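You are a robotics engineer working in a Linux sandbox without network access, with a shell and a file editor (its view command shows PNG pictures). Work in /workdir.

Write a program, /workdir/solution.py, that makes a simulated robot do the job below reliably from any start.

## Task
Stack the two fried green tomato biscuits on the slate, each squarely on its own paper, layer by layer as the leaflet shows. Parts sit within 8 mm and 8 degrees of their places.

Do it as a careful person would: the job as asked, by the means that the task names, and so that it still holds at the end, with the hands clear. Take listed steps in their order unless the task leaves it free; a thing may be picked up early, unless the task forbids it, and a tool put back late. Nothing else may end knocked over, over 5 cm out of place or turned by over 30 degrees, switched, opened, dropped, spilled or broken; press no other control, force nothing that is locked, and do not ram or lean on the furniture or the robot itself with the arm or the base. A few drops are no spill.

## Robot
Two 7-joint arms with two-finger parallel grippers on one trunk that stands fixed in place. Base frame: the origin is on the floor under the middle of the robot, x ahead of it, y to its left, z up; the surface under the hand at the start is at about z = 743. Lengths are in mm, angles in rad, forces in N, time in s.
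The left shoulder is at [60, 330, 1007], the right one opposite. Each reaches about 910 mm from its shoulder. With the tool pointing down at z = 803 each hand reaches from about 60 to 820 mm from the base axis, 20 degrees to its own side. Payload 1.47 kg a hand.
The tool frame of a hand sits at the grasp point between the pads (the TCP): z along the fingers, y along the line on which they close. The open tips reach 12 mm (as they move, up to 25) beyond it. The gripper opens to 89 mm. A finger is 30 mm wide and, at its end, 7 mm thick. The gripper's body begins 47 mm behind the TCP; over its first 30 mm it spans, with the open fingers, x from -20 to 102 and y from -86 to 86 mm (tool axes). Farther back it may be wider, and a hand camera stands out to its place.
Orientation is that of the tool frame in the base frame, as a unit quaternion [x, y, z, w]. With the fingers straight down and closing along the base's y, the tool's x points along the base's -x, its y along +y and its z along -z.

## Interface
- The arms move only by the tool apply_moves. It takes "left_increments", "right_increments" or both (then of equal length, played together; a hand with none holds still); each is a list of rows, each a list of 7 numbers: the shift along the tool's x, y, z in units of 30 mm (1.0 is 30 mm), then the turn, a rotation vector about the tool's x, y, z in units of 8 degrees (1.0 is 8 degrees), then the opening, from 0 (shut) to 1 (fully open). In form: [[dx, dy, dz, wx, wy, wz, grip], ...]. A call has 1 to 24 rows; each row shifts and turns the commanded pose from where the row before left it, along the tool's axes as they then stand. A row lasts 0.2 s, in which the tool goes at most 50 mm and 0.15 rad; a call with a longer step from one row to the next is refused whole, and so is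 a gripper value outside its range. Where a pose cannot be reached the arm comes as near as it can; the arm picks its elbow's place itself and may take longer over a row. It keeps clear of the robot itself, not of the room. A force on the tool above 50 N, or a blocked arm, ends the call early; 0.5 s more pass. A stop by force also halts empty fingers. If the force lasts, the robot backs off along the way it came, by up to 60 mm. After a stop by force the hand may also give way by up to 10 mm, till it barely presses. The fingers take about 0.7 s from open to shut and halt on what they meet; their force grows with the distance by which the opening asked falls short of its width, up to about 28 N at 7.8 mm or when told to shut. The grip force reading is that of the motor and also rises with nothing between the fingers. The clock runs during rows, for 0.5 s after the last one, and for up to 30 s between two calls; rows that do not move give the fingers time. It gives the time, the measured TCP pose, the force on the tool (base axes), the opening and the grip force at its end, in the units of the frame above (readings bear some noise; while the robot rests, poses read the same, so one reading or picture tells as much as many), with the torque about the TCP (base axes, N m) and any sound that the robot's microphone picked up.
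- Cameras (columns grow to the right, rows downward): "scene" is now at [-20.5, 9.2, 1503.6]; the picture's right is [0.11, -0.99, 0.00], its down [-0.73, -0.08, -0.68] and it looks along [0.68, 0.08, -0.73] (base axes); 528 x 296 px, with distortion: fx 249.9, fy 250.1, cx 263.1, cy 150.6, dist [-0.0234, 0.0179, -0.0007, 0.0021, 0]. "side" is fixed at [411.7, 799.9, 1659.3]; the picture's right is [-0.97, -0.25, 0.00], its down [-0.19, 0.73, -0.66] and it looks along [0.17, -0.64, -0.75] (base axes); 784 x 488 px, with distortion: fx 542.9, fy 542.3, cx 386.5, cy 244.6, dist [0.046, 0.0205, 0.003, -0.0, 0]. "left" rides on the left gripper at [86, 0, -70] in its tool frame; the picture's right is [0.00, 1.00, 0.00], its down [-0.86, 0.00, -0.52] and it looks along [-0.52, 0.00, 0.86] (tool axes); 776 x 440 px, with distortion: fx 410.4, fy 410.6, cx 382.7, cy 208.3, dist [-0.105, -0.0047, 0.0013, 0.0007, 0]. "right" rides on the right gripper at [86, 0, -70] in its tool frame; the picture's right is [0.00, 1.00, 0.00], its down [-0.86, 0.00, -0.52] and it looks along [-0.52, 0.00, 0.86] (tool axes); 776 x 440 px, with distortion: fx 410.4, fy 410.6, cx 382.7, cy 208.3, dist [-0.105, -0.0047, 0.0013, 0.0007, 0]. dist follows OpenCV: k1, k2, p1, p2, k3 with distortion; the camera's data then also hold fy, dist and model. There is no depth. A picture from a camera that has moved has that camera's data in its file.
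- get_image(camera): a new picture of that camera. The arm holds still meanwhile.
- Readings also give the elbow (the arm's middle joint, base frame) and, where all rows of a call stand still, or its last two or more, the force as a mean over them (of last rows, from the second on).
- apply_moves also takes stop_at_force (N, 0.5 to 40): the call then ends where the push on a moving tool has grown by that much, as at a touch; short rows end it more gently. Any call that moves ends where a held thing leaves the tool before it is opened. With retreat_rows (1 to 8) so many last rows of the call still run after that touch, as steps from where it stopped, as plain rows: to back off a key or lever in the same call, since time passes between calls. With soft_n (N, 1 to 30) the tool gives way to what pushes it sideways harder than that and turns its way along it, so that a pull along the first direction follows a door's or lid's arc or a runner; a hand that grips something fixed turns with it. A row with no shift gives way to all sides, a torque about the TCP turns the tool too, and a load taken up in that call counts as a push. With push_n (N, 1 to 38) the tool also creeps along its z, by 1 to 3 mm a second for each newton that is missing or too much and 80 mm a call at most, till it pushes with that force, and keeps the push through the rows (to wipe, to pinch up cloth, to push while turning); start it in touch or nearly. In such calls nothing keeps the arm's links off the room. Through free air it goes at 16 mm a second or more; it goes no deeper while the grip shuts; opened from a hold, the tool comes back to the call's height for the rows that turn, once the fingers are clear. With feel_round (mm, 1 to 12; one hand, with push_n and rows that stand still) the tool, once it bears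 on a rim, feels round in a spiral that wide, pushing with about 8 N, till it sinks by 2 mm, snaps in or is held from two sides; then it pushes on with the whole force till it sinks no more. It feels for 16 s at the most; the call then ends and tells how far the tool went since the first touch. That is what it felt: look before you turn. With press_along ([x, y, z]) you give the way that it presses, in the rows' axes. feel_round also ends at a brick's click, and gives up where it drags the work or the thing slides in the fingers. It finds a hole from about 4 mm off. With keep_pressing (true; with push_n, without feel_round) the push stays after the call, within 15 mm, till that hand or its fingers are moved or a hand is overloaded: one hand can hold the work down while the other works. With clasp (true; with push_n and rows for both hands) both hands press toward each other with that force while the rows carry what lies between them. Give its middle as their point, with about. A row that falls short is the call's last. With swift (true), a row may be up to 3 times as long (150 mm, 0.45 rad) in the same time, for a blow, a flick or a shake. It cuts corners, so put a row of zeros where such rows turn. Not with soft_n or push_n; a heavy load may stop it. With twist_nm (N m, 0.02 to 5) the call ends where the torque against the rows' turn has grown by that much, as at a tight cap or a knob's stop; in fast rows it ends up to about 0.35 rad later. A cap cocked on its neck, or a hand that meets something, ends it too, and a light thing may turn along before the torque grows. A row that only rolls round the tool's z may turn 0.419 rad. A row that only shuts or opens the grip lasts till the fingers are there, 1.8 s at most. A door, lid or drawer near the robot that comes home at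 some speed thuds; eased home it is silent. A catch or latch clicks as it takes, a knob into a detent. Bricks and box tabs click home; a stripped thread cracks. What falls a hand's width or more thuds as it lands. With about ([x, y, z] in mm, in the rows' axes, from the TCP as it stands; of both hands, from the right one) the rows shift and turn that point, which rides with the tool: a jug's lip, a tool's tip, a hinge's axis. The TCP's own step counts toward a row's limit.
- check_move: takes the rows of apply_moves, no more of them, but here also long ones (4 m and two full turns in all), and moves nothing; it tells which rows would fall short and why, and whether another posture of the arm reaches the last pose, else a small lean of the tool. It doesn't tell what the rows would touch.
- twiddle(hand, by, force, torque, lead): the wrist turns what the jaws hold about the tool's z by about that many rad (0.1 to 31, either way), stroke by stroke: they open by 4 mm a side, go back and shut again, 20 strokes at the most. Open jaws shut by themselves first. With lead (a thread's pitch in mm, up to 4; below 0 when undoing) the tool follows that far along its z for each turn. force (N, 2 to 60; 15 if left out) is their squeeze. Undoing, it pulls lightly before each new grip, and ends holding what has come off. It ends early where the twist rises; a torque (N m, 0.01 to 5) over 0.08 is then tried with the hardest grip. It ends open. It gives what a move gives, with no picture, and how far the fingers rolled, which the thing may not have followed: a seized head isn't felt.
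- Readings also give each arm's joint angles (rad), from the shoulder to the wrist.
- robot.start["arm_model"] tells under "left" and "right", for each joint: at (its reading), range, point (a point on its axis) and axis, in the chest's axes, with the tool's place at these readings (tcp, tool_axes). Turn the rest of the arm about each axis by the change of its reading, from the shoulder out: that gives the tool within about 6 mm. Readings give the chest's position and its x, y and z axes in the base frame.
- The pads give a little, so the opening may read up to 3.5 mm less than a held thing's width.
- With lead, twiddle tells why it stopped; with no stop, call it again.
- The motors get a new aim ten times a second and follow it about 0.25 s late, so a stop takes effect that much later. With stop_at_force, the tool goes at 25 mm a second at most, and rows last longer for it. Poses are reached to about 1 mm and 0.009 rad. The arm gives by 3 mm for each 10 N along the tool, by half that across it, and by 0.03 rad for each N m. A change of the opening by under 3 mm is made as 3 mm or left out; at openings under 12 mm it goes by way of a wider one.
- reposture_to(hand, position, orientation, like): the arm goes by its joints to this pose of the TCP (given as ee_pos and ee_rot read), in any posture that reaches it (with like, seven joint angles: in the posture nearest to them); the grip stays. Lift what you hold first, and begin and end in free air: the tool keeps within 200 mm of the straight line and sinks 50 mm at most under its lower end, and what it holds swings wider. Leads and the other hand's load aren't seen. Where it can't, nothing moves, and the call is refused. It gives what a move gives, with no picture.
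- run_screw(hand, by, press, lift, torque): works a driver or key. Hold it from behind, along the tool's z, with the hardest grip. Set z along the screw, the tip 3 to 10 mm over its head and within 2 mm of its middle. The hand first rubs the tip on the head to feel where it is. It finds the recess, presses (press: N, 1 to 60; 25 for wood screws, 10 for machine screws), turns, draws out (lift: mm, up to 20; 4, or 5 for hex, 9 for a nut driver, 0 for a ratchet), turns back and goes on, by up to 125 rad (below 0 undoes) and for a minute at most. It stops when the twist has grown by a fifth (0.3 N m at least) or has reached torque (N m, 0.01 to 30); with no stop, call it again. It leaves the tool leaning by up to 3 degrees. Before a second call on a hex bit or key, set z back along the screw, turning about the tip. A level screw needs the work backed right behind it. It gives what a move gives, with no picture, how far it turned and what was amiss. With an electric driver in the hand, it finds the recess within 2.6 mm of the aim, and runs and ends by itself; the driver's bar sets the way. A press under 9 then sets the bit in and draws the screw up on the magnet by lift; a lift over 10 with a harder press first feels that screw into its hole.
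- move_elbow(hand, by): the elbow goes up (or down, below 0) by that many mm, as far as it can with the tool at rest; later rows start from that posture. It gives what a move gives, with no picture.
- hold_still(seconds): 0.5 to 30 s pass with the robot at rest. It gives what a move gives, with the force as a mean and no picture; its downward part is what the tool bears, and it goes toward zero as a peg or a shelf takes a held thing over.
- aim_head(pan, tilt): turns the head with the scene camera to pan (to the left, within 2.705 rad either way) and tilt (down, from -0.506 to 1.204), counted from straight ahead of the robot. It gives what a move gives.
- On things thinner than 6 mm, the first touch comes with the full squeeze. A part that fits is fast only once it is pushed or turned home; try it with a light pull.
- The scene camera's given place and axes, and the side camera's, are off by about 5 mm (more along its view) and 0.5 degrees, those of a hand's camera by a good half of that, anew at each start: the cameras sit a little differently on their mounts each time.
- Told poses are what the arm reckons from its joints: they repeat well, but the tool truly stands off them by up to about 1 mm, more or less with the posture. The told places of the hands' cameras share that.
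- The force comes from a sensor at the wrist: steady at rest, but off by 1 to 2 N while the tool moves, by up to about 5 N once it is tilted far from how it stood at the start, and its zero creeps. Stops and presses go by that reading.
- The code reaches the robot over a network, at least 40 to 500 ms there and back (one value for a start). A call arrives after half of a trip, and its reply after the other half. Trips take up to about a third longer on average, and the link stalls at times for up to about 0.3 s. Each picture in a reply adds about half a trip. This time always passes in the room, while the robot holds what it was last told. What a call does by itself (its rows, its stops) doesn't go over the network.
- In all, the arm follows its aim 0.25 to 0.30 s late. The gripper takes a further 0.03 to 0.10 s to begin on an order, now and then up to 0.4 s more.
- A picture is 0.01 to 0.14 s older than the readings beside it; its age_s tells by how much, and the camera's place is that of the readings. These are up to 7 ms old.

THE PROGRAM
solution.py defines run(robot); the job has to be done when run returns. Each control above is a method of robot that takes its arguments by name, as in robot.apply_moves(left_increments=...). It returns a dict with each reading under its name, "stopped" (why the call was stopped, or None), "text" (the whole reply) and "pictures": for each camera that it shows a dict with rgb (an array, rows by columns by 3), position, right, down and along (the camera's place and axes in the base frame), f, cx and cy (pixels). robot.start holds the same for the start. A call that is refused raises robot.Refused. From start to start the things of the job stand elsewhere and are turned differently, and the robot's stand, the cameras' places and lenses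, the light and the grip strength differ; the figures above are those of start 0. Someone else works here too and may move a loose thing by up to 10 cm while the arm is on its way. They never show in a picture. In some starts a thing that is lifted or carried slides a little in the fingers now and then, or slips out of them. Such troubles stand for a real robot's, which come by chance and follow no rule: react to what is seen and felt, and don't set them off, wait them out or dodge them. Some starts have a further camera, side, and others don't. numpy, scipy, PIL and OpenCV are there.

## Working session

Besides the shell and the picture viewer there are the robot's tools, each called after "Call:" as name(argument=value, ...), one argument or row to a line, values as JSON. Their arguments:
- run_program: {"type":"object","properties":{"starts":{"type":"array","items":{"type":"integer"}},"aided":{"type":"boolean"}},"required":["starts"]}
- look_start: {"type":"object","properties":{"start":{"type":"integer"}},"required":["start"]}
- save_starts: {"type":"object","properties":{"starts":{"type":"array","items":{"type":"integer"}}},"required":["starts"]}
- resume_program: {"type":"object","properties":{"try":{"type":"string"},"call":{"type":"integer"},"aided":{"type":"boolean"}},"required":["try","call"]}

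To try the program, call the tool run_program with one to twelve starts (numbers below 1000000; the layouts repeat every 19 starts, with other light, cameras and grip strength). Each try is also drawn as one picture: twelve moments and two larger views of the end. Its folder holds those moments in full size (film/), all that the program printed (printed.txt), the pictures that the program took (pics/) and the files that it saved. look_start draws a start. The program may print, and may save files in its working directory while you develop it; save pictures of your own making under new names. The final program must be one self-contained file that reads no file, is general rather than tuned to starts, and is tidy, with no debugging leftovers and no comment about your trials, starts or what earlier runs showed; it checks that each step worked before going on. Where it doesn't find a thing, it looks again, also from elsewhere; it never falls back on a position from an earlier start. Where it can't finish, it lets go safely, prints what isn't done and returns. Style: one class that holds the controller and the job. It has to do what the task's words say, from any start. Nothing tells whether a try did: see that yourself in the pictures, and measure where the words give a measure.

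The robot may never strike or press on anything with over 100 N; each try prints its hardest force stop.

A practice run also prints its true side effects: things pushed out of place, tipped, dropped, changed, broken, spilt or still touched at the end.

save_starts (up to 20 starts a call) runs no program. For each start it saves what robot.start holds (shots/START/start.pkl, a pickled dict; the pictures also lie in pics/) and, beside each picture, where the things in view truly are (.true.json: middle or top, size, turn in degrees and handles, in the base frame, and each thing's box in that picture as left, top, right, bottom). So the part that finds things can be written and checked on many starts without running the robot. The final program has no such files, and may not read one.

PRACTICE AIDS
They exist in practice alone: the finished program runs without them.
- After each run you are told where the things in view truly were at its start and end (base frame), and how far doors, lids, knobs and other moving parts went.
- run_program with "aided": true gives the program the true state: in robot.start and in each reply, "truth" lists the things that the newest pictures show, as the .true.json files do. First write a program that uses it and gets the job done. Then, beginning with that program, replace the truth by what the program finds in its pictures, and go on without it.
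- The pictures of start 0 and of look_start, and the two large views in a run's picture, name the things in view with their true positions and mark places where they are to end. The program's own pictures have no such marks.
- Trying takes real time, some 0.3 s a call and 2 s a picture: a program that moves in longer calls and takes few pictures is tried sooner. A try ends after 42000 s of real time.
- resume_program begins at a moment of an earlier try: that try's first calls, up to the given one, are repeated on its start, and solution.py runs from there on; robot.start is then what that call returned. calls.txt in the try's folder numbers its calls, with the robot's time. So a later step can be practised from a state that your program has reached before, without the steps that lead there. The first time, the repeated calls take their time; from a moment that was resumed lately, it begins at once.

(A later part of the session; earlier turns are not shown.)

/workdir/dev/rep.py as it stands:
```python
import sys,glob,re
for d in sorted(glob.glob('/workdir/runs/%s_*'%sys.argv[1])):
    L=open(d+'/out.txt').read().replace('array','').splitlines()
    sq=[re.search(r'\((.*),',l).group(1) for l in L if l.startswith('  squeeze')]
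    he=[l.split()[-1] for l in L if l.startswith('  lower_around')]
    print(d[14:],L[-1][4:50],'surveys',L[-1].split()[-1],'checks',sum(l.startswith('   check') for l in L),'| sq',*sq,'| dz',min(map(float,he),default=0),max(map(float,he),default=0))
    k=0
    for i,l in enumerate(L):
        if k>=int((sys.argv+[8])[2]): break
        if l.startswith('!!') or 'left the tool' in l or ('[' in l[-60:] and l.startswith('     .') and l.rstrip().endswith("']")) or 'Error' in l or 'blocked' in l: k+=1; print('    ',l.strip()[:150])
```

Call:
run_program(
  starts=[30,31,32,33],
  aided=true,
)

```text
start 30: the program ran to its end; ended at 714 s after 567 calls; force stops 0; side effects: none; picture: runs/024_start30/film.png
truly, at the start (base frame, mm): serving slate middle [608.0, -44.0, 747.0], turned -11.0 degrees; biscuit bottom middle [564.0, 329.0, 749.0], turned -165.0 degrees; sausage patty middle [584.0, -354.0, 752.0], turned -89.0 degrees; fried green tomato middle [583.0, -268.0, 753.0], turned -89.0 degrees; pimento cheese round middle [743.0, -266.0, 751.0], turned -89.0 degrees; biscuit top middle [733.0, 247.0, 756.0], turned -88.0 degrees; biscuit bottom middle [576.0, 157.0, 753.0], turned -88.0 degrees; fried green tomato middle [744.0, -352.0, 753.0], turned -89.0 degrees; ripe tomato round middle [664.0, -310.0, 751.0], turned -89.0 degrees; egg round middle [655.0, 202.0, 752.0], turned -88.0 degrees; biscuit top middle [736.0, 161.0, 756.0], turned -88.0 degrees; bread pan middle [655.0, 202.0, 748.0], turned -88.0 degrees; fillings pan middle [664.0, -310.0, 748.0], turned -89.0 degrees
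truly, at the end (base frame, mm): serving slate middle [608.0, -44.0, 747.0], turned -11.0 degrees; biscuit bottom middle [665.0, -56.0, 760.0], turned 91.0 degrees; sausage patty middle [552.0, -32.0, 773.0], turned -55.0 degrees; fried green tomato middle [665.0, -56.0, 774.0], turned -72.0 degrees; pimento cheese round middle [552.0, -33.0, 799.0], turned -64.0 degrees; biscuit top middle [665.0, -55.0, 814.0], turned -113.0 degrees; biscuit bottom middle [552.0, -33.0, 760.0], turned -115.0 degrees; fried green tomato middle [552.0, -32.0, 787.0], turned -54.0 degrees; ripe tomato round middle [665.0, -55.0, 786.0], turned -67.0 degrees; egg round middle [665.0, -55.0, 798.0], turned -73.0 degrees; biscuit top middle [551.0, -33.0, 815.0], turned -111.0 degrees; fillings pan middle [664.0, -310.0, 748.0], turned -89.0 degrees; bread pan middle [655.0, 202.0, 748.0], turned -88.0 degrees; checked towel middle [643.0, -658.0, 764.0], its own corners [[615.0, -651.0, 743.0], [735.0, -599.0, 743.0], [748.0, -689.0, 743.0], [504.0, -763.0, 743.0]], 23% lying open
Both biscuits are stacked.

start 31: the program ran to its end; ended at 887 s after 727 calls; force stops 0; side effects: none; picture: runs/024_start31/film.png
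truly, at the start (base frame, mm): serving slate middle [637.0, 78.0, 737.0], turned -154.0 degrees; biscuit bottom middle [549.0, 372.0, 743.0], turned 104.0 degrees; sausage patty middle [568.0, -232.0, 742.0], turned -80.0 degrees; fried green tomato middle [553.0, -147.0, 743.0], turned -80.0 degrees; pimento cheese round middle [710.0, -119.0, 741.0], turned -80.0 degrees; biscuit top middle [736.0, 361.0, 746.0], turned -89.0 degrees; biscuit bottom middle [578.0, 271.0, 743.0], turned -89.0 degrees; fried green tomato middle [726.0, -203.0, 743.0], turned -80.0 degrees; ripe tomato round middle [639.0, -175.0, 741.0], turned -80.0 degrees; egg round middle [657.0, 316.0, 742.0], turned -89.0 degrees; biscuit top middle [738.0, 275.0, 746.0], turned -89.0 degrees; fillings pan middle [639.0, -175.0, 738.0], turned -80.0 degrees; checked towel middle [642.0, -544.0, 754.0], its own corners [[614.0, -537.0, 733.0], [734.0, -486.0, 733.0], [747.0, -575.0, 733.0], [502.0, -649.0, 733.0]], 23% lying open
truly, at the end (base frame, mm): serving slate middle [637.0, 78.0, 737.0], turned -154.0 degrees; biscuit bottom middle [586.0, 52.0, 750.0], turned 41.0 degrees; sausage patty middle [689.0, 103.0, 763.0], turned -56.0 degrees; fried green tomato middle [586.0, 54.0, 764.0], turned -65.0 degrees; pimento cheese round middle [689.0, 104.0, 789.0], turned -63.0 degrees; biscuit top middle [585.0, 52.0, 804.0], turned -119.0 degrees; biscuit bottom middle [689.0, 103.0, 750.0], turned -102.0 degrees; fried green tomato middle [689.0, 104.0, 777.0], turned -56.0 degrees; ripe tomato round middle [586.0, 53.0, 776.0], turned -133.0 degrees; egg round middle [585.0, 51.0, 788.0], turned -115.0 degrees; biscuit top middle [688.0, 103.0, 805.0], turned -104.0 degrees; checked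 towel middle [642.0, -544.0, 754.0], its own corners [[614.0, -537.0, 733.0], [734.0, -486.0, 733.0], [747.0, -575.0, 733.0], [502.0, -649.0, 733.0]], 23% lying open; bread pan middle [657.0, 316.0, 738.0], turned -89.0 degrees; fillings pan middle [639.0, -175.0, 738.0], turned -80.0 degrees
Both biscuits are stacked.

start 32: the program ran to its end; ended at 706 s after 593 calls; force stops 0; side effects: none; picture: runs/024_start32/film.png
truly, at the start (base frame, mm): serving slate middle [657.0, 55.0, 745.0], turned -169.0 degrees; biscuit bottom middle [552.0, 339.0, 750.0], turned -59.0 degrees; sausage patty middle [576.0, -242.0, 750.0], turned -89.0 degrees; fried green tomato middle [574.0, -156.0, 750.0], turned -89.0 degrees; pimento cheese round middle [734.0, -153.0, 749.0], turned -89.0 degrees; biscuit top middle [740.0, 350.0, 753.0], turned -89.0 degrees; biscuit bottom middle [582.0, 261.0, 750.0], turned -89.0 degrees; fried green tomato middle [736.0, -239.0, 750.0], turned -89.0 degrees; ripe tomato round middle [655.0, -198.0, 749.0], turned -89.0 degrees; egg round middle [661.0, 305.0, 749.0], turned -89.0 degrees; biscuit top middle [742.0, 264.0, 753.0], turned -89.0 degrees; checked towel middle [643.0, -555.0, 761.0], its own corners [[614.0, -547.0, 740.0], [735.0, -497.0, 740.0], [747.0, -586.0, 740.0], [502.0, -658.0, 740.0]], 23% lying open
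truly, at the end (base frame, mm): serving slate middle [657.0, 55.0, 745.0], turned -169.0 degrees; biscuit bottom middle [601.0, 44.0, 757.0], turned -79.0 degrees; sausage patty middle [713.0, 66.0, 770.0], turned -68.0 degrees; fried green tomato middle [601.0, 45.0, 771.0], turned -72.0 degrees; pimento cheese round middle [714.0, 66.0, 796.0], turned -72.0 degrees; biscuit top middle [601.0, 45.0, 811.0], turned -118.0 degrees; biscuit bottom middle [715.0, 65.0, 757.0], turned -103.0 degrees; fried green tomato middle [714.0, 67.0, 784.0], turned -65.0 degrees; ripe tomato round middle [600.0, 45.0, 783.0], turned -129.0 degrees; egg round middle [601.0, 44.0, 795.0], turned -114.0 degrees; biscuit top middle [715.0, 67.0, 812.0], turned -104.0 degrees; checked towel middle [643.0, -555.0, 761.0], its own corners [[614.0, -547.0, 740.0], [735.0, -497.0, 740.0], [747.0, -586.0, 740.0], [502.0, -658.0, 740.0]], 23% lying open; bread pan middle [661.0, 305.0, 746.0], turned -89.0 degrees; fillings pan middle [655.0, -198.0, 746.0], turned -89.0 degrees
Both biscuits are stacked.

start 33: the program ran to its end; ended at 817 s after 636 calls; force stops 0; side effects: none; picture: runs/024_start33/film.png
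truly, at the start (base frame, mm): serving slate middle [671.0, -25.0, 753.0], turned -9.0 degrees; biscuit bottom middle [599.0, 332.0, 759.0], turned -76.0 degrees; sausage patty middle [571.0, -274.0, 758.0], turned -97.0 degrees; fried green tomato middle [581.0, -189.0, 759.0], turned -97.0 degrees; pimento cheese round middle [740.0, -209.0, 757.0], turned -97.0 degrees; biscuit top middle [773.0, 300.0, 762.0], turned -93.0 degrees; biscuit bottom middle [609.0, 222.0, 759.0], turned -93.0 degrees; fried green tomato middle [729.0, -294.0, 759.0], turned -97.0 degrees; ripe tomato round middle [655.0, -242.0, 757.0], turned -97.0 degrees; egg round middle [691.0, 261.0, 758.0], turned -93.0 degrees; biscuit top middle [769.0, 214.0, 762.0], turned -93.0 degrees; fillings pan middle [655.0, -242.0, 754.0], turned -97.0 degrees
truly, at the end (base frame, mm): serving slate middle [671.0, -25.0, 753.0], turned -9.0 degrees; biscuit bottom middle [729.0, -34.0, 766.0], turned -44.0 degrees; sausage patty middle [614.0, -17.0, 779.0], turned -74.0 degrees; fried green tomato middle [729.0, -34.0, 779.0], turned -88.0 degrees; pimento cheese round middle [616.0, -18.0, 805.0], turned -78.0 degrees; biscuit top middle [727.0, -33.0, 819.0], turned -119.0 degrees; biscuit bottom middle [614.0, -17.0, 766.0], turned -114.0 degrees; fried green tomato middle [615.0, -16.0, 792.0], turned -70.0 degrees; ripe tomato round middle [729.0, -34.0, 792.0], turned -80.0 degrees; egg round middle [727.0, -34.0, 803.0], turned -115.0 degrees; biscuit top middle [614.0, -17.0, 820.0], turned -124.0 degrees; checked towel middle [609.0, -595.0, 770.0], its own corners [[582.0, -586.0, 749.0], [706.0, -544.0, 749.0], [712.0, -635.0, 749.0], [462.0, -689.0, 749.0]], 23% lying open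; fillings pan middle [655.0, -242.0, 754.0], turned -97.0 degrees; bread pan middle [691.0, 261.0, 754.0], turned -93.0 degrees
Both biscuits are stacked.
```

```bash
cd /workdir && python dev/rep.py 024 20 | grep -v "!! carry\|approach_stack\|put_down" | cut -c1-170 | head -90
```

```text
024_start30 567 calls 113 pics 714.3 s cpu 51 table 741.34 surveys 3 checks 0 | sq 1.9 0.7 1.5 0.3 0.3 0.7 1.5 1.1 0.7 0.7 0.7 0.7 0.7 | dz -0.27 0.19
     !! pick_up 27 {kind=bottom top=[576.4 157.4 760.9]} red -> False
     !! INJECT 263 green tomato 1 4
     !! tilted 271 fried green tomato [509.0, -60.0, 772.0] 29
     !! pick_up 287 {kind=green tomato top=[510.3 -58.6 779.2]} red -> False
     !! set_aside 318 [550.7 -31.7 779.3]
     !! INJECT 403 egg 0 4
024_start31 727 calls 158 pics 886.6 s cpu 79 table 729.76 surveys 7 checks 0 | sq 0.7 0.7 1.5 0.7 0.7 0.7 1.9 1.9 1.5 1.9 0.7 0.7 0.7 0.7 0.3 | dz 0.3 1.7
     !! INJECT 202 ripe tomato 0 4
     !! tilted 211 ripe tomato round [551.0, 28.0, 764.0] 41
     !! pick_up 266 {kind=ripe tomato top=[550.1  29.  768.4]} blue -> False
     !! set_aside 294 [584.3  52.8 768.8]
     !! tilted 303 ripe tomato round [550.0, 31.0, 764.0] 41
     . 355 apply l 449.1 [546.9  29.5 782.6] F [ 0.9 -1.9 -0.1] g 53.9 54.3 0.4 stopped in row 2 (left hand): the held thing left the tool; the commanded p
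     !! set_aside 370 [584.1  52.6 768.8]
     !! INJECT 425 ripe tomato 1 4
     !! set_aside 469 [584.5  51.9 768.8]
     !! check_stack 481 blue -> False
024_start32 593 calls 116 pics 705.8 s cpu 54 table 737.60 surveys 3 checks 0 | sq 1.5 0.7 1.5 0.7 1.5 1.9 1.9 1.9 0.7 0.7 0.7 0.7 0.7 | dz 0.39 0.89
     !! pick_up 73 {kind=bottom top=[553.2 339.2 759.6]} blue -> False
     !! INJECT 220 ripe tomato 1 4
     !! tilted 229 ripe tomato round [560.0, 18.0, 769.0] 34
     !! pick_up 254 {kind=ripe tomato top=[561.9  18.  767.4]} blue -> False
     !! INJECT 293 ripe tomato 1 4
     !! set_aside 338 [600.8  45.1 776.6]
     !! check_stack 353 blue -> False
024_start33 636 calls 125 pics 816.5 s cpu 55 table 747.51 surveys 3 checks 0 | sq 0.7 0.7 0.7 0.7 0.7 1.1 1.5 1.5 1.1 0.7 0.7 0.7 1.1 0.3 0.7 | dz -0.85 0.45
     !! INJECT 197 ripe tomato 1 4
     !! tilted 206 ripe tomato round [686.0, -53.0, 779.0] 36
     !! pick_up 220 {kind=ripe tomato top=[685.3 -52.7 785.1]} blue -> False
     !! tilted 257 ripe tomato round [685.0, -52.0, 778.0] 36
     !! pick_up 257 {kind=ripe tomato top=[685.3 -52.8 784.8]} blue -> False
     !! set_aside 296 [727.8 -34.3 786.5]
     !! INJECT 509 top 1 4
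     !! set_aside 545 [613.8 -15.3 810.5]
     !! check_stack 560 red -> False
```

```bash
cd /workdir && wc -l dev/main.py && sed -n 1,480p dev/main.py
```

```text
954 dev/main.py
"""Stacks two fried green tomato biscuits on the slate, layer by layer as the leaflet shows.

The tool leans forward so that the hand's camera looks straight down. Everything is found in the
pictures of the two hand cameras. Lengths are in mm and angles in rad, in the base frame.
"""
from collections import namedtuple
from itertools import product
from types import SimpleNamespace as Record

import cv2
import numpy as np
from scipy import ndimage
from scipy.spatial.transform import Rotation

# The leaflet's layers in their order, each with the colour of the paper that it goes on.
LEAFLET = [("bottom", "red"), ("bottom", "blue"),
           ("green tomato", "blue"), ("sausage", "red"),
           ("ripe tomato", "blue"), ("green tomato", "red"),
           ("egg", "blue"), ("cheese", "red"),
           ("top", "red"), ("top", "blue")]

Part = namedtuple("Part", "width height give outline bleached")
# give: how far the fingers may close on the part at most.
# outline: the radius of its visible edge (for the egg, the yolk's) and how far under its top
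# that edge begins and ends.
# bleached: how it looks in an overexposed picture.
PARTS = {
    "bottom": Part(54, 14, give=3.4, outline=(26.9, 2.2, 12.9), bleached="white"),
    "top": Part(54, 20, give=3.4, outline=(26.4, 5.1, 18.6), bleached="yellow"),
    "cheese": Part(50, 11, give=3.4, outline=(24.5, 2.0, 8.0), bleached="yellow"),
    "egg": Part(54, 12, give=3.4, outline=(11.7, 0.0, 0.0), bleached=None),
    "sausage": Part(52, 13, give=3.4, outline=(25.4, 3.3, 9.0), bleached=None),
    "green tomato": Part(57, 14, give=3.4, outline=(27.9, 3.2, 10.6), bleached="yellow"),
    "ripe tomato": Part(55, 11, give=2.0, outline=(27.2, 2.3, 8.2), bleached="white"),
}
SLATE = Record(half=(120, 65), corner=0, height=11, paper_half=41.1,
               papers={"red": -58, "blue": 58})
PAN = Record(half=(140, 100), corner=16, height=13, floor=4, rim=4)

SIDE = {"left": 1, "right": -1}
SHOULDER = {"left": np.array([60, 330, 1007]), "right": np.array([60, -330, 1007])}
REACH = 840  # level distance from a shoulder up to which a leaning tool gets down to the table
CAMERA_AXES = np.array([[0, 1, 0], [-0.8557, 0, -0.5174], [-0.5174, 0, 0.8557]])  # in tool axes
CAMERA_AHEAD = 43  # of the TCP, at the usual lean
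FINGER_CORNERS = np.array([[14.0, 0, 11.5], [-12.5, 0, 10.6]])  # of an open tip, in tool axes
LEAN = np.radians(30)
OPEN = 89.0
FLOOR_GAP = 2.2  # between the shut fingertips and what the part lies on
TOUCH = 3.0  # N
HOLD = 0.45  # N of grip force, enough to carry any of the parts
SLACK = 0.25  # N of grip force, more than empty fingers show
TOLERANCE = 4.5  # a layer farther than this from its paper's middle is laid again
VIEWPOINTS = np.array([[0, 0, 0], [-40, 60, 20], [-40, -60, 20], [55, 0, 0],
                       [-80, 0, 0], [0, 100, 0], [0, -100, 0]])  # offsets for looking again
UP = np.array([0.0, 0.0, 1.0])


def direction(angle):
    """The level unit vector for each angle."""
    return np.stack([np.cos(angle), np.sin(angle), np.zeros_like(angle)], -1)


def circle(count):
    return direction(np.linspace(0, 2 * np.pi, count, endpoint=False))


def turned(points, yaw):
    return points @ np.array([direction(yaw), direction(yaw + np.pi / 2), UP])


def apart(a, b):
    """The level distance between points."""
    return np.linalg.norm((a - b)[..., :2], axis=-1)


def at_height(point, z):
    return np.array([point[0], point[1], z])


def attitude(heading, lean=LEAN):
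    """The tool's orientation with its fingers leaning toward the heading."""
    return Rotation.from_euler("xyz", [np.pi, -lean, heading])


def fingertip(gap):
    """How far the tips reach beyond the TCP: they swing forward as they close."""
    return np.sqrt(55.0 ** 2 - (gap / 2 - 9) ** 2) - 28.75


def finger_depth(gap, lean):
    """How far the fingers' lowest corner lies under the TCP."""
    return fingertip(gap) * np.cos(lean) + 15 * np.sin(lean)


def saturation(rgb):
    return 1 - rgb.min(-1) / np.maximum(rgb.max(-1), 1)


def opponent(rgb):
    """Log brightness and two colour differences, whose steps don't depend on the light."""
    r, g, b = np.moveaxis(np.log(rgb + 25), -1, 0)
    return np.stack([(r + g + b) / 3, 2 * (r - g), 0.75 * (r + g - 2 * b)], -1)


def slope(profiles):
    return 5 * ndimage.gaussian_filter1d(profiles, 2.0, axis=1, order=1, mode="nearest")


class BiscuitStacker:
    def __init__(self, robot):
        self.robot = robot
        self.reading = robot.start
        self.hand = "left"
        self.gap = OPEN
        self.view = None
        self.cameras = {}
        self.height_error = dict.fromkeys(SIDE, 0.0)
        self.slips = dict.fromkeys(PARTS, 0)
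        self.failed_grips = []
        self.surveys = 0
        self.table = 743.0  # a first guess; the slate's picture gives the real height
        self.slate = None
        self.pans = []
        self.loose = []
        self.held = None
        self.stacks = {paper: [] for paper in SLATE.papers}

    # ---- The job

    def run(self):
        try:
            self.get_ready()
            self.build()
            print("Both biscuits are stacked.")
        except (RuntimeError, self.robot.Refused) as reason:
            missing = [f"{kind} on the {paper} paper" for kind, paper in self.layers_to_lay()]
            print(f"Stopped: {reason}. Not done: {', '.join(missing) or 'the last check'}.")
        try:
            if self.held:
                self.set_aside(self.position())
            self.park()
        except (RuntimeError, self.robot.Refused) as reason:
            print(f"The {self.hand} hand is not parked: {reason}.")

    def get_ready(self):
        for self.hand in SIDE:
            self.unfold()
        for self.hand in SIDE:
            self.calibrate_camera()
        self.survey(lambda: self.slate)

    def build(self):
        for _ in range(4 * len(LEAFLET)):
            layers = self.layers_to_lay()
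            if layers:
                self.lay(*layers[0])
            elif all(self.check_stack(paper) for paper in self.stacks):
                return
        raise RuntimeError("too many tries failed")

    def layers_to_lay(self):
        return [(kind, paper) for kind, paper in LEAFLET if kind not in self.stacks[paper]]

    def lay(self, kind, paper):
        """One try at laying a layer. The stack's record keeps it only if it is seen to sit well."""
        if not self.pick_up(self.find(kind, paper), paper):
            return
        for _ in range(3):
            if not (self.held and self.approach_stack(paper)):
                break
            if self.put_down(lambda: self.place_on(paper) if self.view.shows_slate else None):
                self.stacks[paper].append(kind)
        if self.held:
            self.set_aside(self.place_on(paper))
        for _ in range(4):
            if self.check_stack(paper):
                break

    def find(self, kind, paper):
        """A loose part of this kind, just seen from above by the hand that is to take it."""
        def candidates():
            return [part for part in self.loose if part.kind == kind]

        for _ in range(8):
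            self.survey(candidates)
            wanted = min(candidates(), key=lambda p: apart(p.top, self.slate.top) - 5 * p.top[2])
            self.use(min(SIDE, key=lambda hand: (not self.reaches(hand, wanted.top),
                                                 not self.reaches(hand, self.place_on(paper)),
                                                 apart(SHOULDER[hand], wanted.top))))
            for aside in VIEWPOINTS:
                self.look_at(wanted.top + aside)
                part = self.see_again(wanted, within=25)
                if part:
                    return part
                if any(part.view is self.view for part in candidates()):
                    break
            self.loose = [part for part in self.loose if part is not wanted]
        raise RuntimeError(f"no {kind} was found")

    def check_stack(self, paper):
        """Looks whether the stack is in order. If not, it clears away a loose part that lies on
        it, or else counts its top layer as a loose part again."""
        faults = 0
        for hand, aside in product(self.hands(), VIEWPOINTS):
            self.use(hand)
            self.look_at(self.place_on(paper) + aside)
            self.survey(lambda: self.view.shows_slate)
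            if self.looks_right(paper, TOLERANCE):
                return True
            faults += paper in self.view.layers or bool(self.strays(paper))
            if faults > 1:
                break
        if self.strays(paper):
            if self.pick_up(max(self.strays(paper), key=lambda part: part.top[2]), paper):
                self.set_aside(self.place_on(paper))
        elif self.stacks[paper]:
            self.stacks[paper].pop()
        return False

    def looks_right(self, paper, tolerance):
        """Whether the last picture shows the top layer square on the paper, and nothing else."""
        if not self.view.shows_slate or self.strays(paper):
            return False
        kind, offset = self.view.layers.get(paper, (None, 0))
        return not self.stacks[paper] or (kind == self.stacks[paper][-1] and offset < tolerance)

    def strays(self, paper):
        """The loose parts that the last picture shows on or against the stack."""
        return [part for part in self.loose
                if part.view is self.view and apart(part.top, self.place_on(paper)) < 58]

    def place_on(self, paper, count=None):
        """Where the middle of the stack's top belongs, or that of its first count layers."""
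        height = sum(PARTS[kind].height for kind in self.stacks[paper][:count])
        return self.slate.top + SLATE.papers[paper] * direction(self.slate.yaw) + height * UP

    # ---- Picking and placing

    def pick_up(self, part, paper):
        """Takes the part, unless a last look from right above shows that it has gone. One that
        was missed so before and yet found there again leans too steeply to look round."""
        grip = self.plan_grip(part, self.place_on(paper))
        turn = attitude(grip.heading, grip.lean)
        hover = part.top + grip.offset + (12 + finger_depth(grip.opening, grip.lean)) * UP
        self.move(at_height(hover, max(hover[2], self.carry_height()) + 35), turn, gap=grip.opening)
        self.move(hover, turn, step=5, touch=True)
        self.observe()
        seen = self.see_again(part, within=6)
        if seen is None and not self.failed_headings(part):
            self.failed_grips.append((part.top, np.nan))
            return False
        part = seen or part
        if self.lower_around(part, grip):
            self.squeeze(part.kind)
            foot = self.underside(part).middle + self.height_error[self.hand]
            top = at_height(part.top, foot + PARTS[part.kind].height)
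            self.loose = [other for other in self.loose if not self.same_part(other, part)]
            self.held = Record(kind=part.kind, lean=grip.lean, askew=seen is None, felt=False,
                               top=turn.inv().apply(top - self.position()))
            if self.lift():
                return True
        self.failed_grips.append((part.top, grip.heading))
        return False

    def failed_headings(self, part):
        return [heading for spot, heading in self.failed_grips if apart(spot, part.top) < 6]

    def lower_around(self, part, grip):
        """Brings the open fingers down beside the part, feeling for its floor if there is room."""
        turn = attitude(grip.heading, grip.lean)
        foot = self.underside(part).edge
        base = at_height(part.top + grip.offset, foot)
        self.move(at_height(base, self.position()[2]), turn)
        lift = max(grip.lowest - foot, 0) + FLOOR_GAP
        target = base + (lift + finger_depth(PARTS[part.kind].width, grip.lean)) * UP
        if not self.move(target + self.height_error[self.hand] * UP, turn, step=4, touch=True):
            return False
        if grip.can_feel:
            floor = base + finger_depth(grip.opening, grip.lean) * UP
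            if not self.move(floor - 6 * UP, turn, step=0.8, touch=True):
                self.height_error[self.hand] = np.clip(self.position()[2] - floor[2], -4, 4)
        return self.settle(target + self.height_error[self.hand] * UP, turn)

    def squeeze(self, kind):
        """Closes bit by bit until the part is felt, and a bit more if it keeps slipping. Each
        closing begins a little way off, since the fingers make no steps of under 3 mm."""
        shape, wanted = PARTS[kind], 1 + (self.slips[kind] > 1)
        for gap in shape.width - np.arange(0.3, shape.give, 0.4):
            if abs(gap + 3.9 - self.gap) > 3.3:
                self.move(gap=gap + 3.9)
            self.move(gap=gap, wait=1)
            wanted -= self.grip_force(4) > HOLD
            if not wanted:
                return

    def approach_stack(self, paper):
        """Carries the part to where the camera sees the stack past it, and tells whether that is
        ready for it. As long as it doesn't show so, the hand rises for a wider view."""
        higher = 0
        for _ in range(7):
            place = self.place_on(paper)
            if higher > 180 or self.held.askew or not self.reaches(self.hand, place):
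                break
            heading = self.heading_to(place)
            foot = at_height(place - 66 * direction(heading), self.carry_height() + higher)
            if not self.carry(foot, attitude(heading, self.held.lean)):
                break
            if apart(place, self.place_on(paper)) > 10:
                higher = 0
            elif self.looks_right(paper, 1.6 * TOLERANCE):
                return True
            else:
                higher += 60
        return False

    def put_down(self, locate):
        """Lays the held part on locate(), which gives None if the last picture doesn't show it."""
        place = locate()
        turn = attitude(self.heading_to(place), self.held.lean)
        if not self.carry(at_height(place, self.carry_height()), turn):
            return False
        for _ in range(3):
            if not self.carry(place + 10 * UP, turn, step=10):
                return False
            place = locate()
            if place is None or apart(place, self.held_foot()) > 15:
                self.lift()
                return False
            if apart(place, self.held_foot()) < 2.5:
                break
        # A part that has slipped onto its place still looks held, until the hand rises.
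        if not self.held.felt and not self.carry(place + 30 * UP, turn, step=10):
            return False
        self.move(self.position() + place + 0.3 * UP - self.held_foot(), turn, step=2, touch=True)
        self.let_go()
        return True

    def set_aside(self, near):
        """Lays the held part on a free, flat spot in reach."""
        spots = [self.slate.top + [x, y, 0]
                 for x, y in product(range(-180, 61, 20), range(-300, 301, 20))]
        patch = np.concatenate([radius * circle(24) for radius in (15, 35, 55)])
        for spot in sorted(spots, key=lambda spot: apart(spot, near)):
            ground = self.relief(spot + patch, margin=5)
            spot[2] = ground.max()
            if (np.ptp(ground) < 1 and spot[2] < self.table + PAN.floor + 1
                    and 480 < apart(spot, SHOULDER[self.hand]) < REACH - 60):
                if self.lift() and self.put_down(lambda: spot):
                    self.look_at(spot)
                if not self.held:
                    return
        raise RuntimeError("there is no free spot to lay a part on")

    def lift(self):
        return self.carry(at_height(self.held_foot(), self.carry_height()), self.turn(), step=10)

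    def carry(self, foot, turn, step=20):
        """Moves the held part's underside to foot and tells whether it is still seen or felt."""
        for _ in range(4):
            offset = turn.apply(self.held.top) - PARTS[self.held.kind].height * UP
            arrived = self.move(foot - offset + self.height_error[self.hand] * UP, turn, step=step)
            self.held.felt = self.grip_force(1) > 2 * SLACK or self.grip_force(4) > SLACK
            self.observe()
            self.held.askew = not self.view.shows_held
            if not (self.held.felt or self.view.shows_held):
                self.slips[self.held.kind] += 1
                self.let_go()
                self.look_at(at_height(self.position(), self.table + 40))
                return False
            if arrived:
                break
        return True

    def let_go(self):
        self.move(gap=PARTS[self.held.kind].width + 14)
        self.held = None
        self.move(self.position() + 40 * UP, step=15)

    def held_foot(self):
        below = PARTS[self.held.kind].height + self.height_error[self.hand]
        return self.position() + self.turn().apply(self.held.top) - below * UP

    def carry_height(self):
        clearance = 27 if self.held and self.held.askew else 12
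        return max([self.table + 24] + [top[2] for top, _ in self.discs()]) + clearance

    # ---- Planning a grip

    def plan_grip(self, part, place):
        """The heading, lean and opening that get the fingers deepest, clear of all else."""
        shape, foot = PARTS[part.kind], self.underside(part).edge
        ring = circle(48)
        tilt = self.relief(part.top + (shape.width / 2 - 4) * ring, without=part) @ ring / len(ring)
        failed = self.failed_headings(part)
        margin = 0.5 + min(len(failed), 2)
        grips = []
        for swing, lean, room in product(np.radians(np.arange(-96, 97, 6)),
                                         np.radians([30, 38, 46, 20]), (14, 9, 6)):
            heading = self.heading_to(part.top) + swing
            ahead = fingertip(shape.width) * np.sin(lean) - 15 * np.cos(lean)
            grip = Record(heading=heading, lean=lean, opening=shape.width + room,
                          offset=-(ahead + 6 * (np.pi / 4 - lean)) * direction(heading))
            grip.lowest, roomy, free = (max(self.lowest_grip(part, grip, margin + more), foot)
                                        for more in (0, 3, 8))
            grip.can_feel = free < foot + 0.1 and foot < self.table + PAN.floor + 0.1
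            grip.cost = (1.5 * (grip.lowest - foot) + 0.5 * (roomy - foot) + 0.1 * (free - foot)
                         + abs(swing) + swing ** 2 + 8 * abs(lean - LEAN) + (14 - room) / 4
                         + abs(np.cross(tilt, direction(heading))[2])
                         + 4 * sum(abs(tried - heading) < 0.3 for tried in failed))
            grips.append(grip)
        for grip in sorted(grips, key=lambda grip: grip.cost)[:150]:
            depth = finger_depth(shape.width, grip.lean)
            poses = [(at_height(part.top + grip.offset, foot + depth + up),
                      attitude(grip.heading, grip.lean)) for up in (60, -4, 80)]
            if self.reaches(self.hand, place):
                poses.append((place + depth * UP, attitude(self.heading_to(place), grip.lean)))
            if self.can_pass(poses):
                return grip
        raise RuntimeError(f"the {part.kind} is out of reach")

    def lowest_grip(self, part, grip, margin):
        """The height down to which the fingers' lowest corner can go in this grip."""
        width = PARTS[part.kind].width
        points = [(x, y, -47) for x in (-20, 20, 60, 102) for y in range(-80, 81, 20)]
        for gap, side in product((grip.opening, width), (-1, 1)):
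            outline = ([(x, y, 0) for x in range(-15, 16, 5) for y in (0, 7)]
                       + [(-15, y, back) for y in (0, 8) for back in (3, 6, 10, 15, 25)]
                       + [(x, 22, 38) for x in (-15, 15)])
            points += [(x, side * (gap / 2 + y), fingertip(gap) - back) for x, y, back in outline]
        points = attitude(grip.heading, grip.lean).apply(points)
        ground = self.relief(part.top + grip.offset + points, margin, without=part)
        return (ground - points[:, 2]).max() - finger_depth(width, grip.lean)

    def underside(self, part):
        """The heights of the middle and the lowest edge of a part's underside: as seen, but within
        the range of what is known to lie under it, unless it clearly lies higher."""
        shape = PARTS[part.kind]
        seen = part.top[2] - shape.height
        under = self.relief(part.top + (shape.width / 2 - 4) * circle(48), without=part)
        if seen - under.max() > 0.045 * (part.view.eye[2] - part.top[2]):
            return Record(middle=seen, edge=seen)
        middle = np.clip(seen, under.min(), under.max())
        return Record(middle=middle, edge=max(middle - 5, under.min()))

    def relief(self, points, margin=0.0, without=None):
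        """The height of what is known to stand at each point, or within the margin of it."""
        def inside(board, model, border):
            beyond = abs(turned(points - board.top, -board.yaw)[:, :2]) - model.half + model.corner
            return np.linalg.norm(np.maximum(beyond, 0), axis=1) <= model.corner + border

        levels = [SLATE.height * inside(self.slate, SLATE, margin)]
        for pan in self.pans:
            levels.append(np.where(inside(pan, PAN, -PAN.rim - margin), PAN.floor,
                                   PAN.height * inside(pan, PAN, margin)))
        for top, radius in self.discs(without):
            levels.append((top[2] - self.table) * (apart(points, top) < radius + margin))
        return self.table + np.max(levels, 0)

    def discs(self, without=None):
        """The top and radius of each loose part and each stack."""
        return ([(part.top, PARTS[part.kind].width / 2) for part in self.loose
                 if without is None or not self.same_part(part, without)]
                + [(layer.top, 29) for layer in self.top_layers()])

    def top_layers(self):
        return [Record(kind=layers[-1], top=self.place_on(paper))
                for paper, layers in self.stacks.items() if layers]

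    # ---- Looking

    def survey(self, found):
        """Looks over the table, each round from somewhat other places, until found() is true."""
        for _ in range(4):
            if found():
                return
            shift = min(self.surveys, 1) * 55 * direction(2.4 * self.surveys)
            self.surveys += 1
            for hand in self.hands():
                self.use(hand)
                for x, y in ((610, 60), (660, 300), (500, 380), (490, 100)):
```

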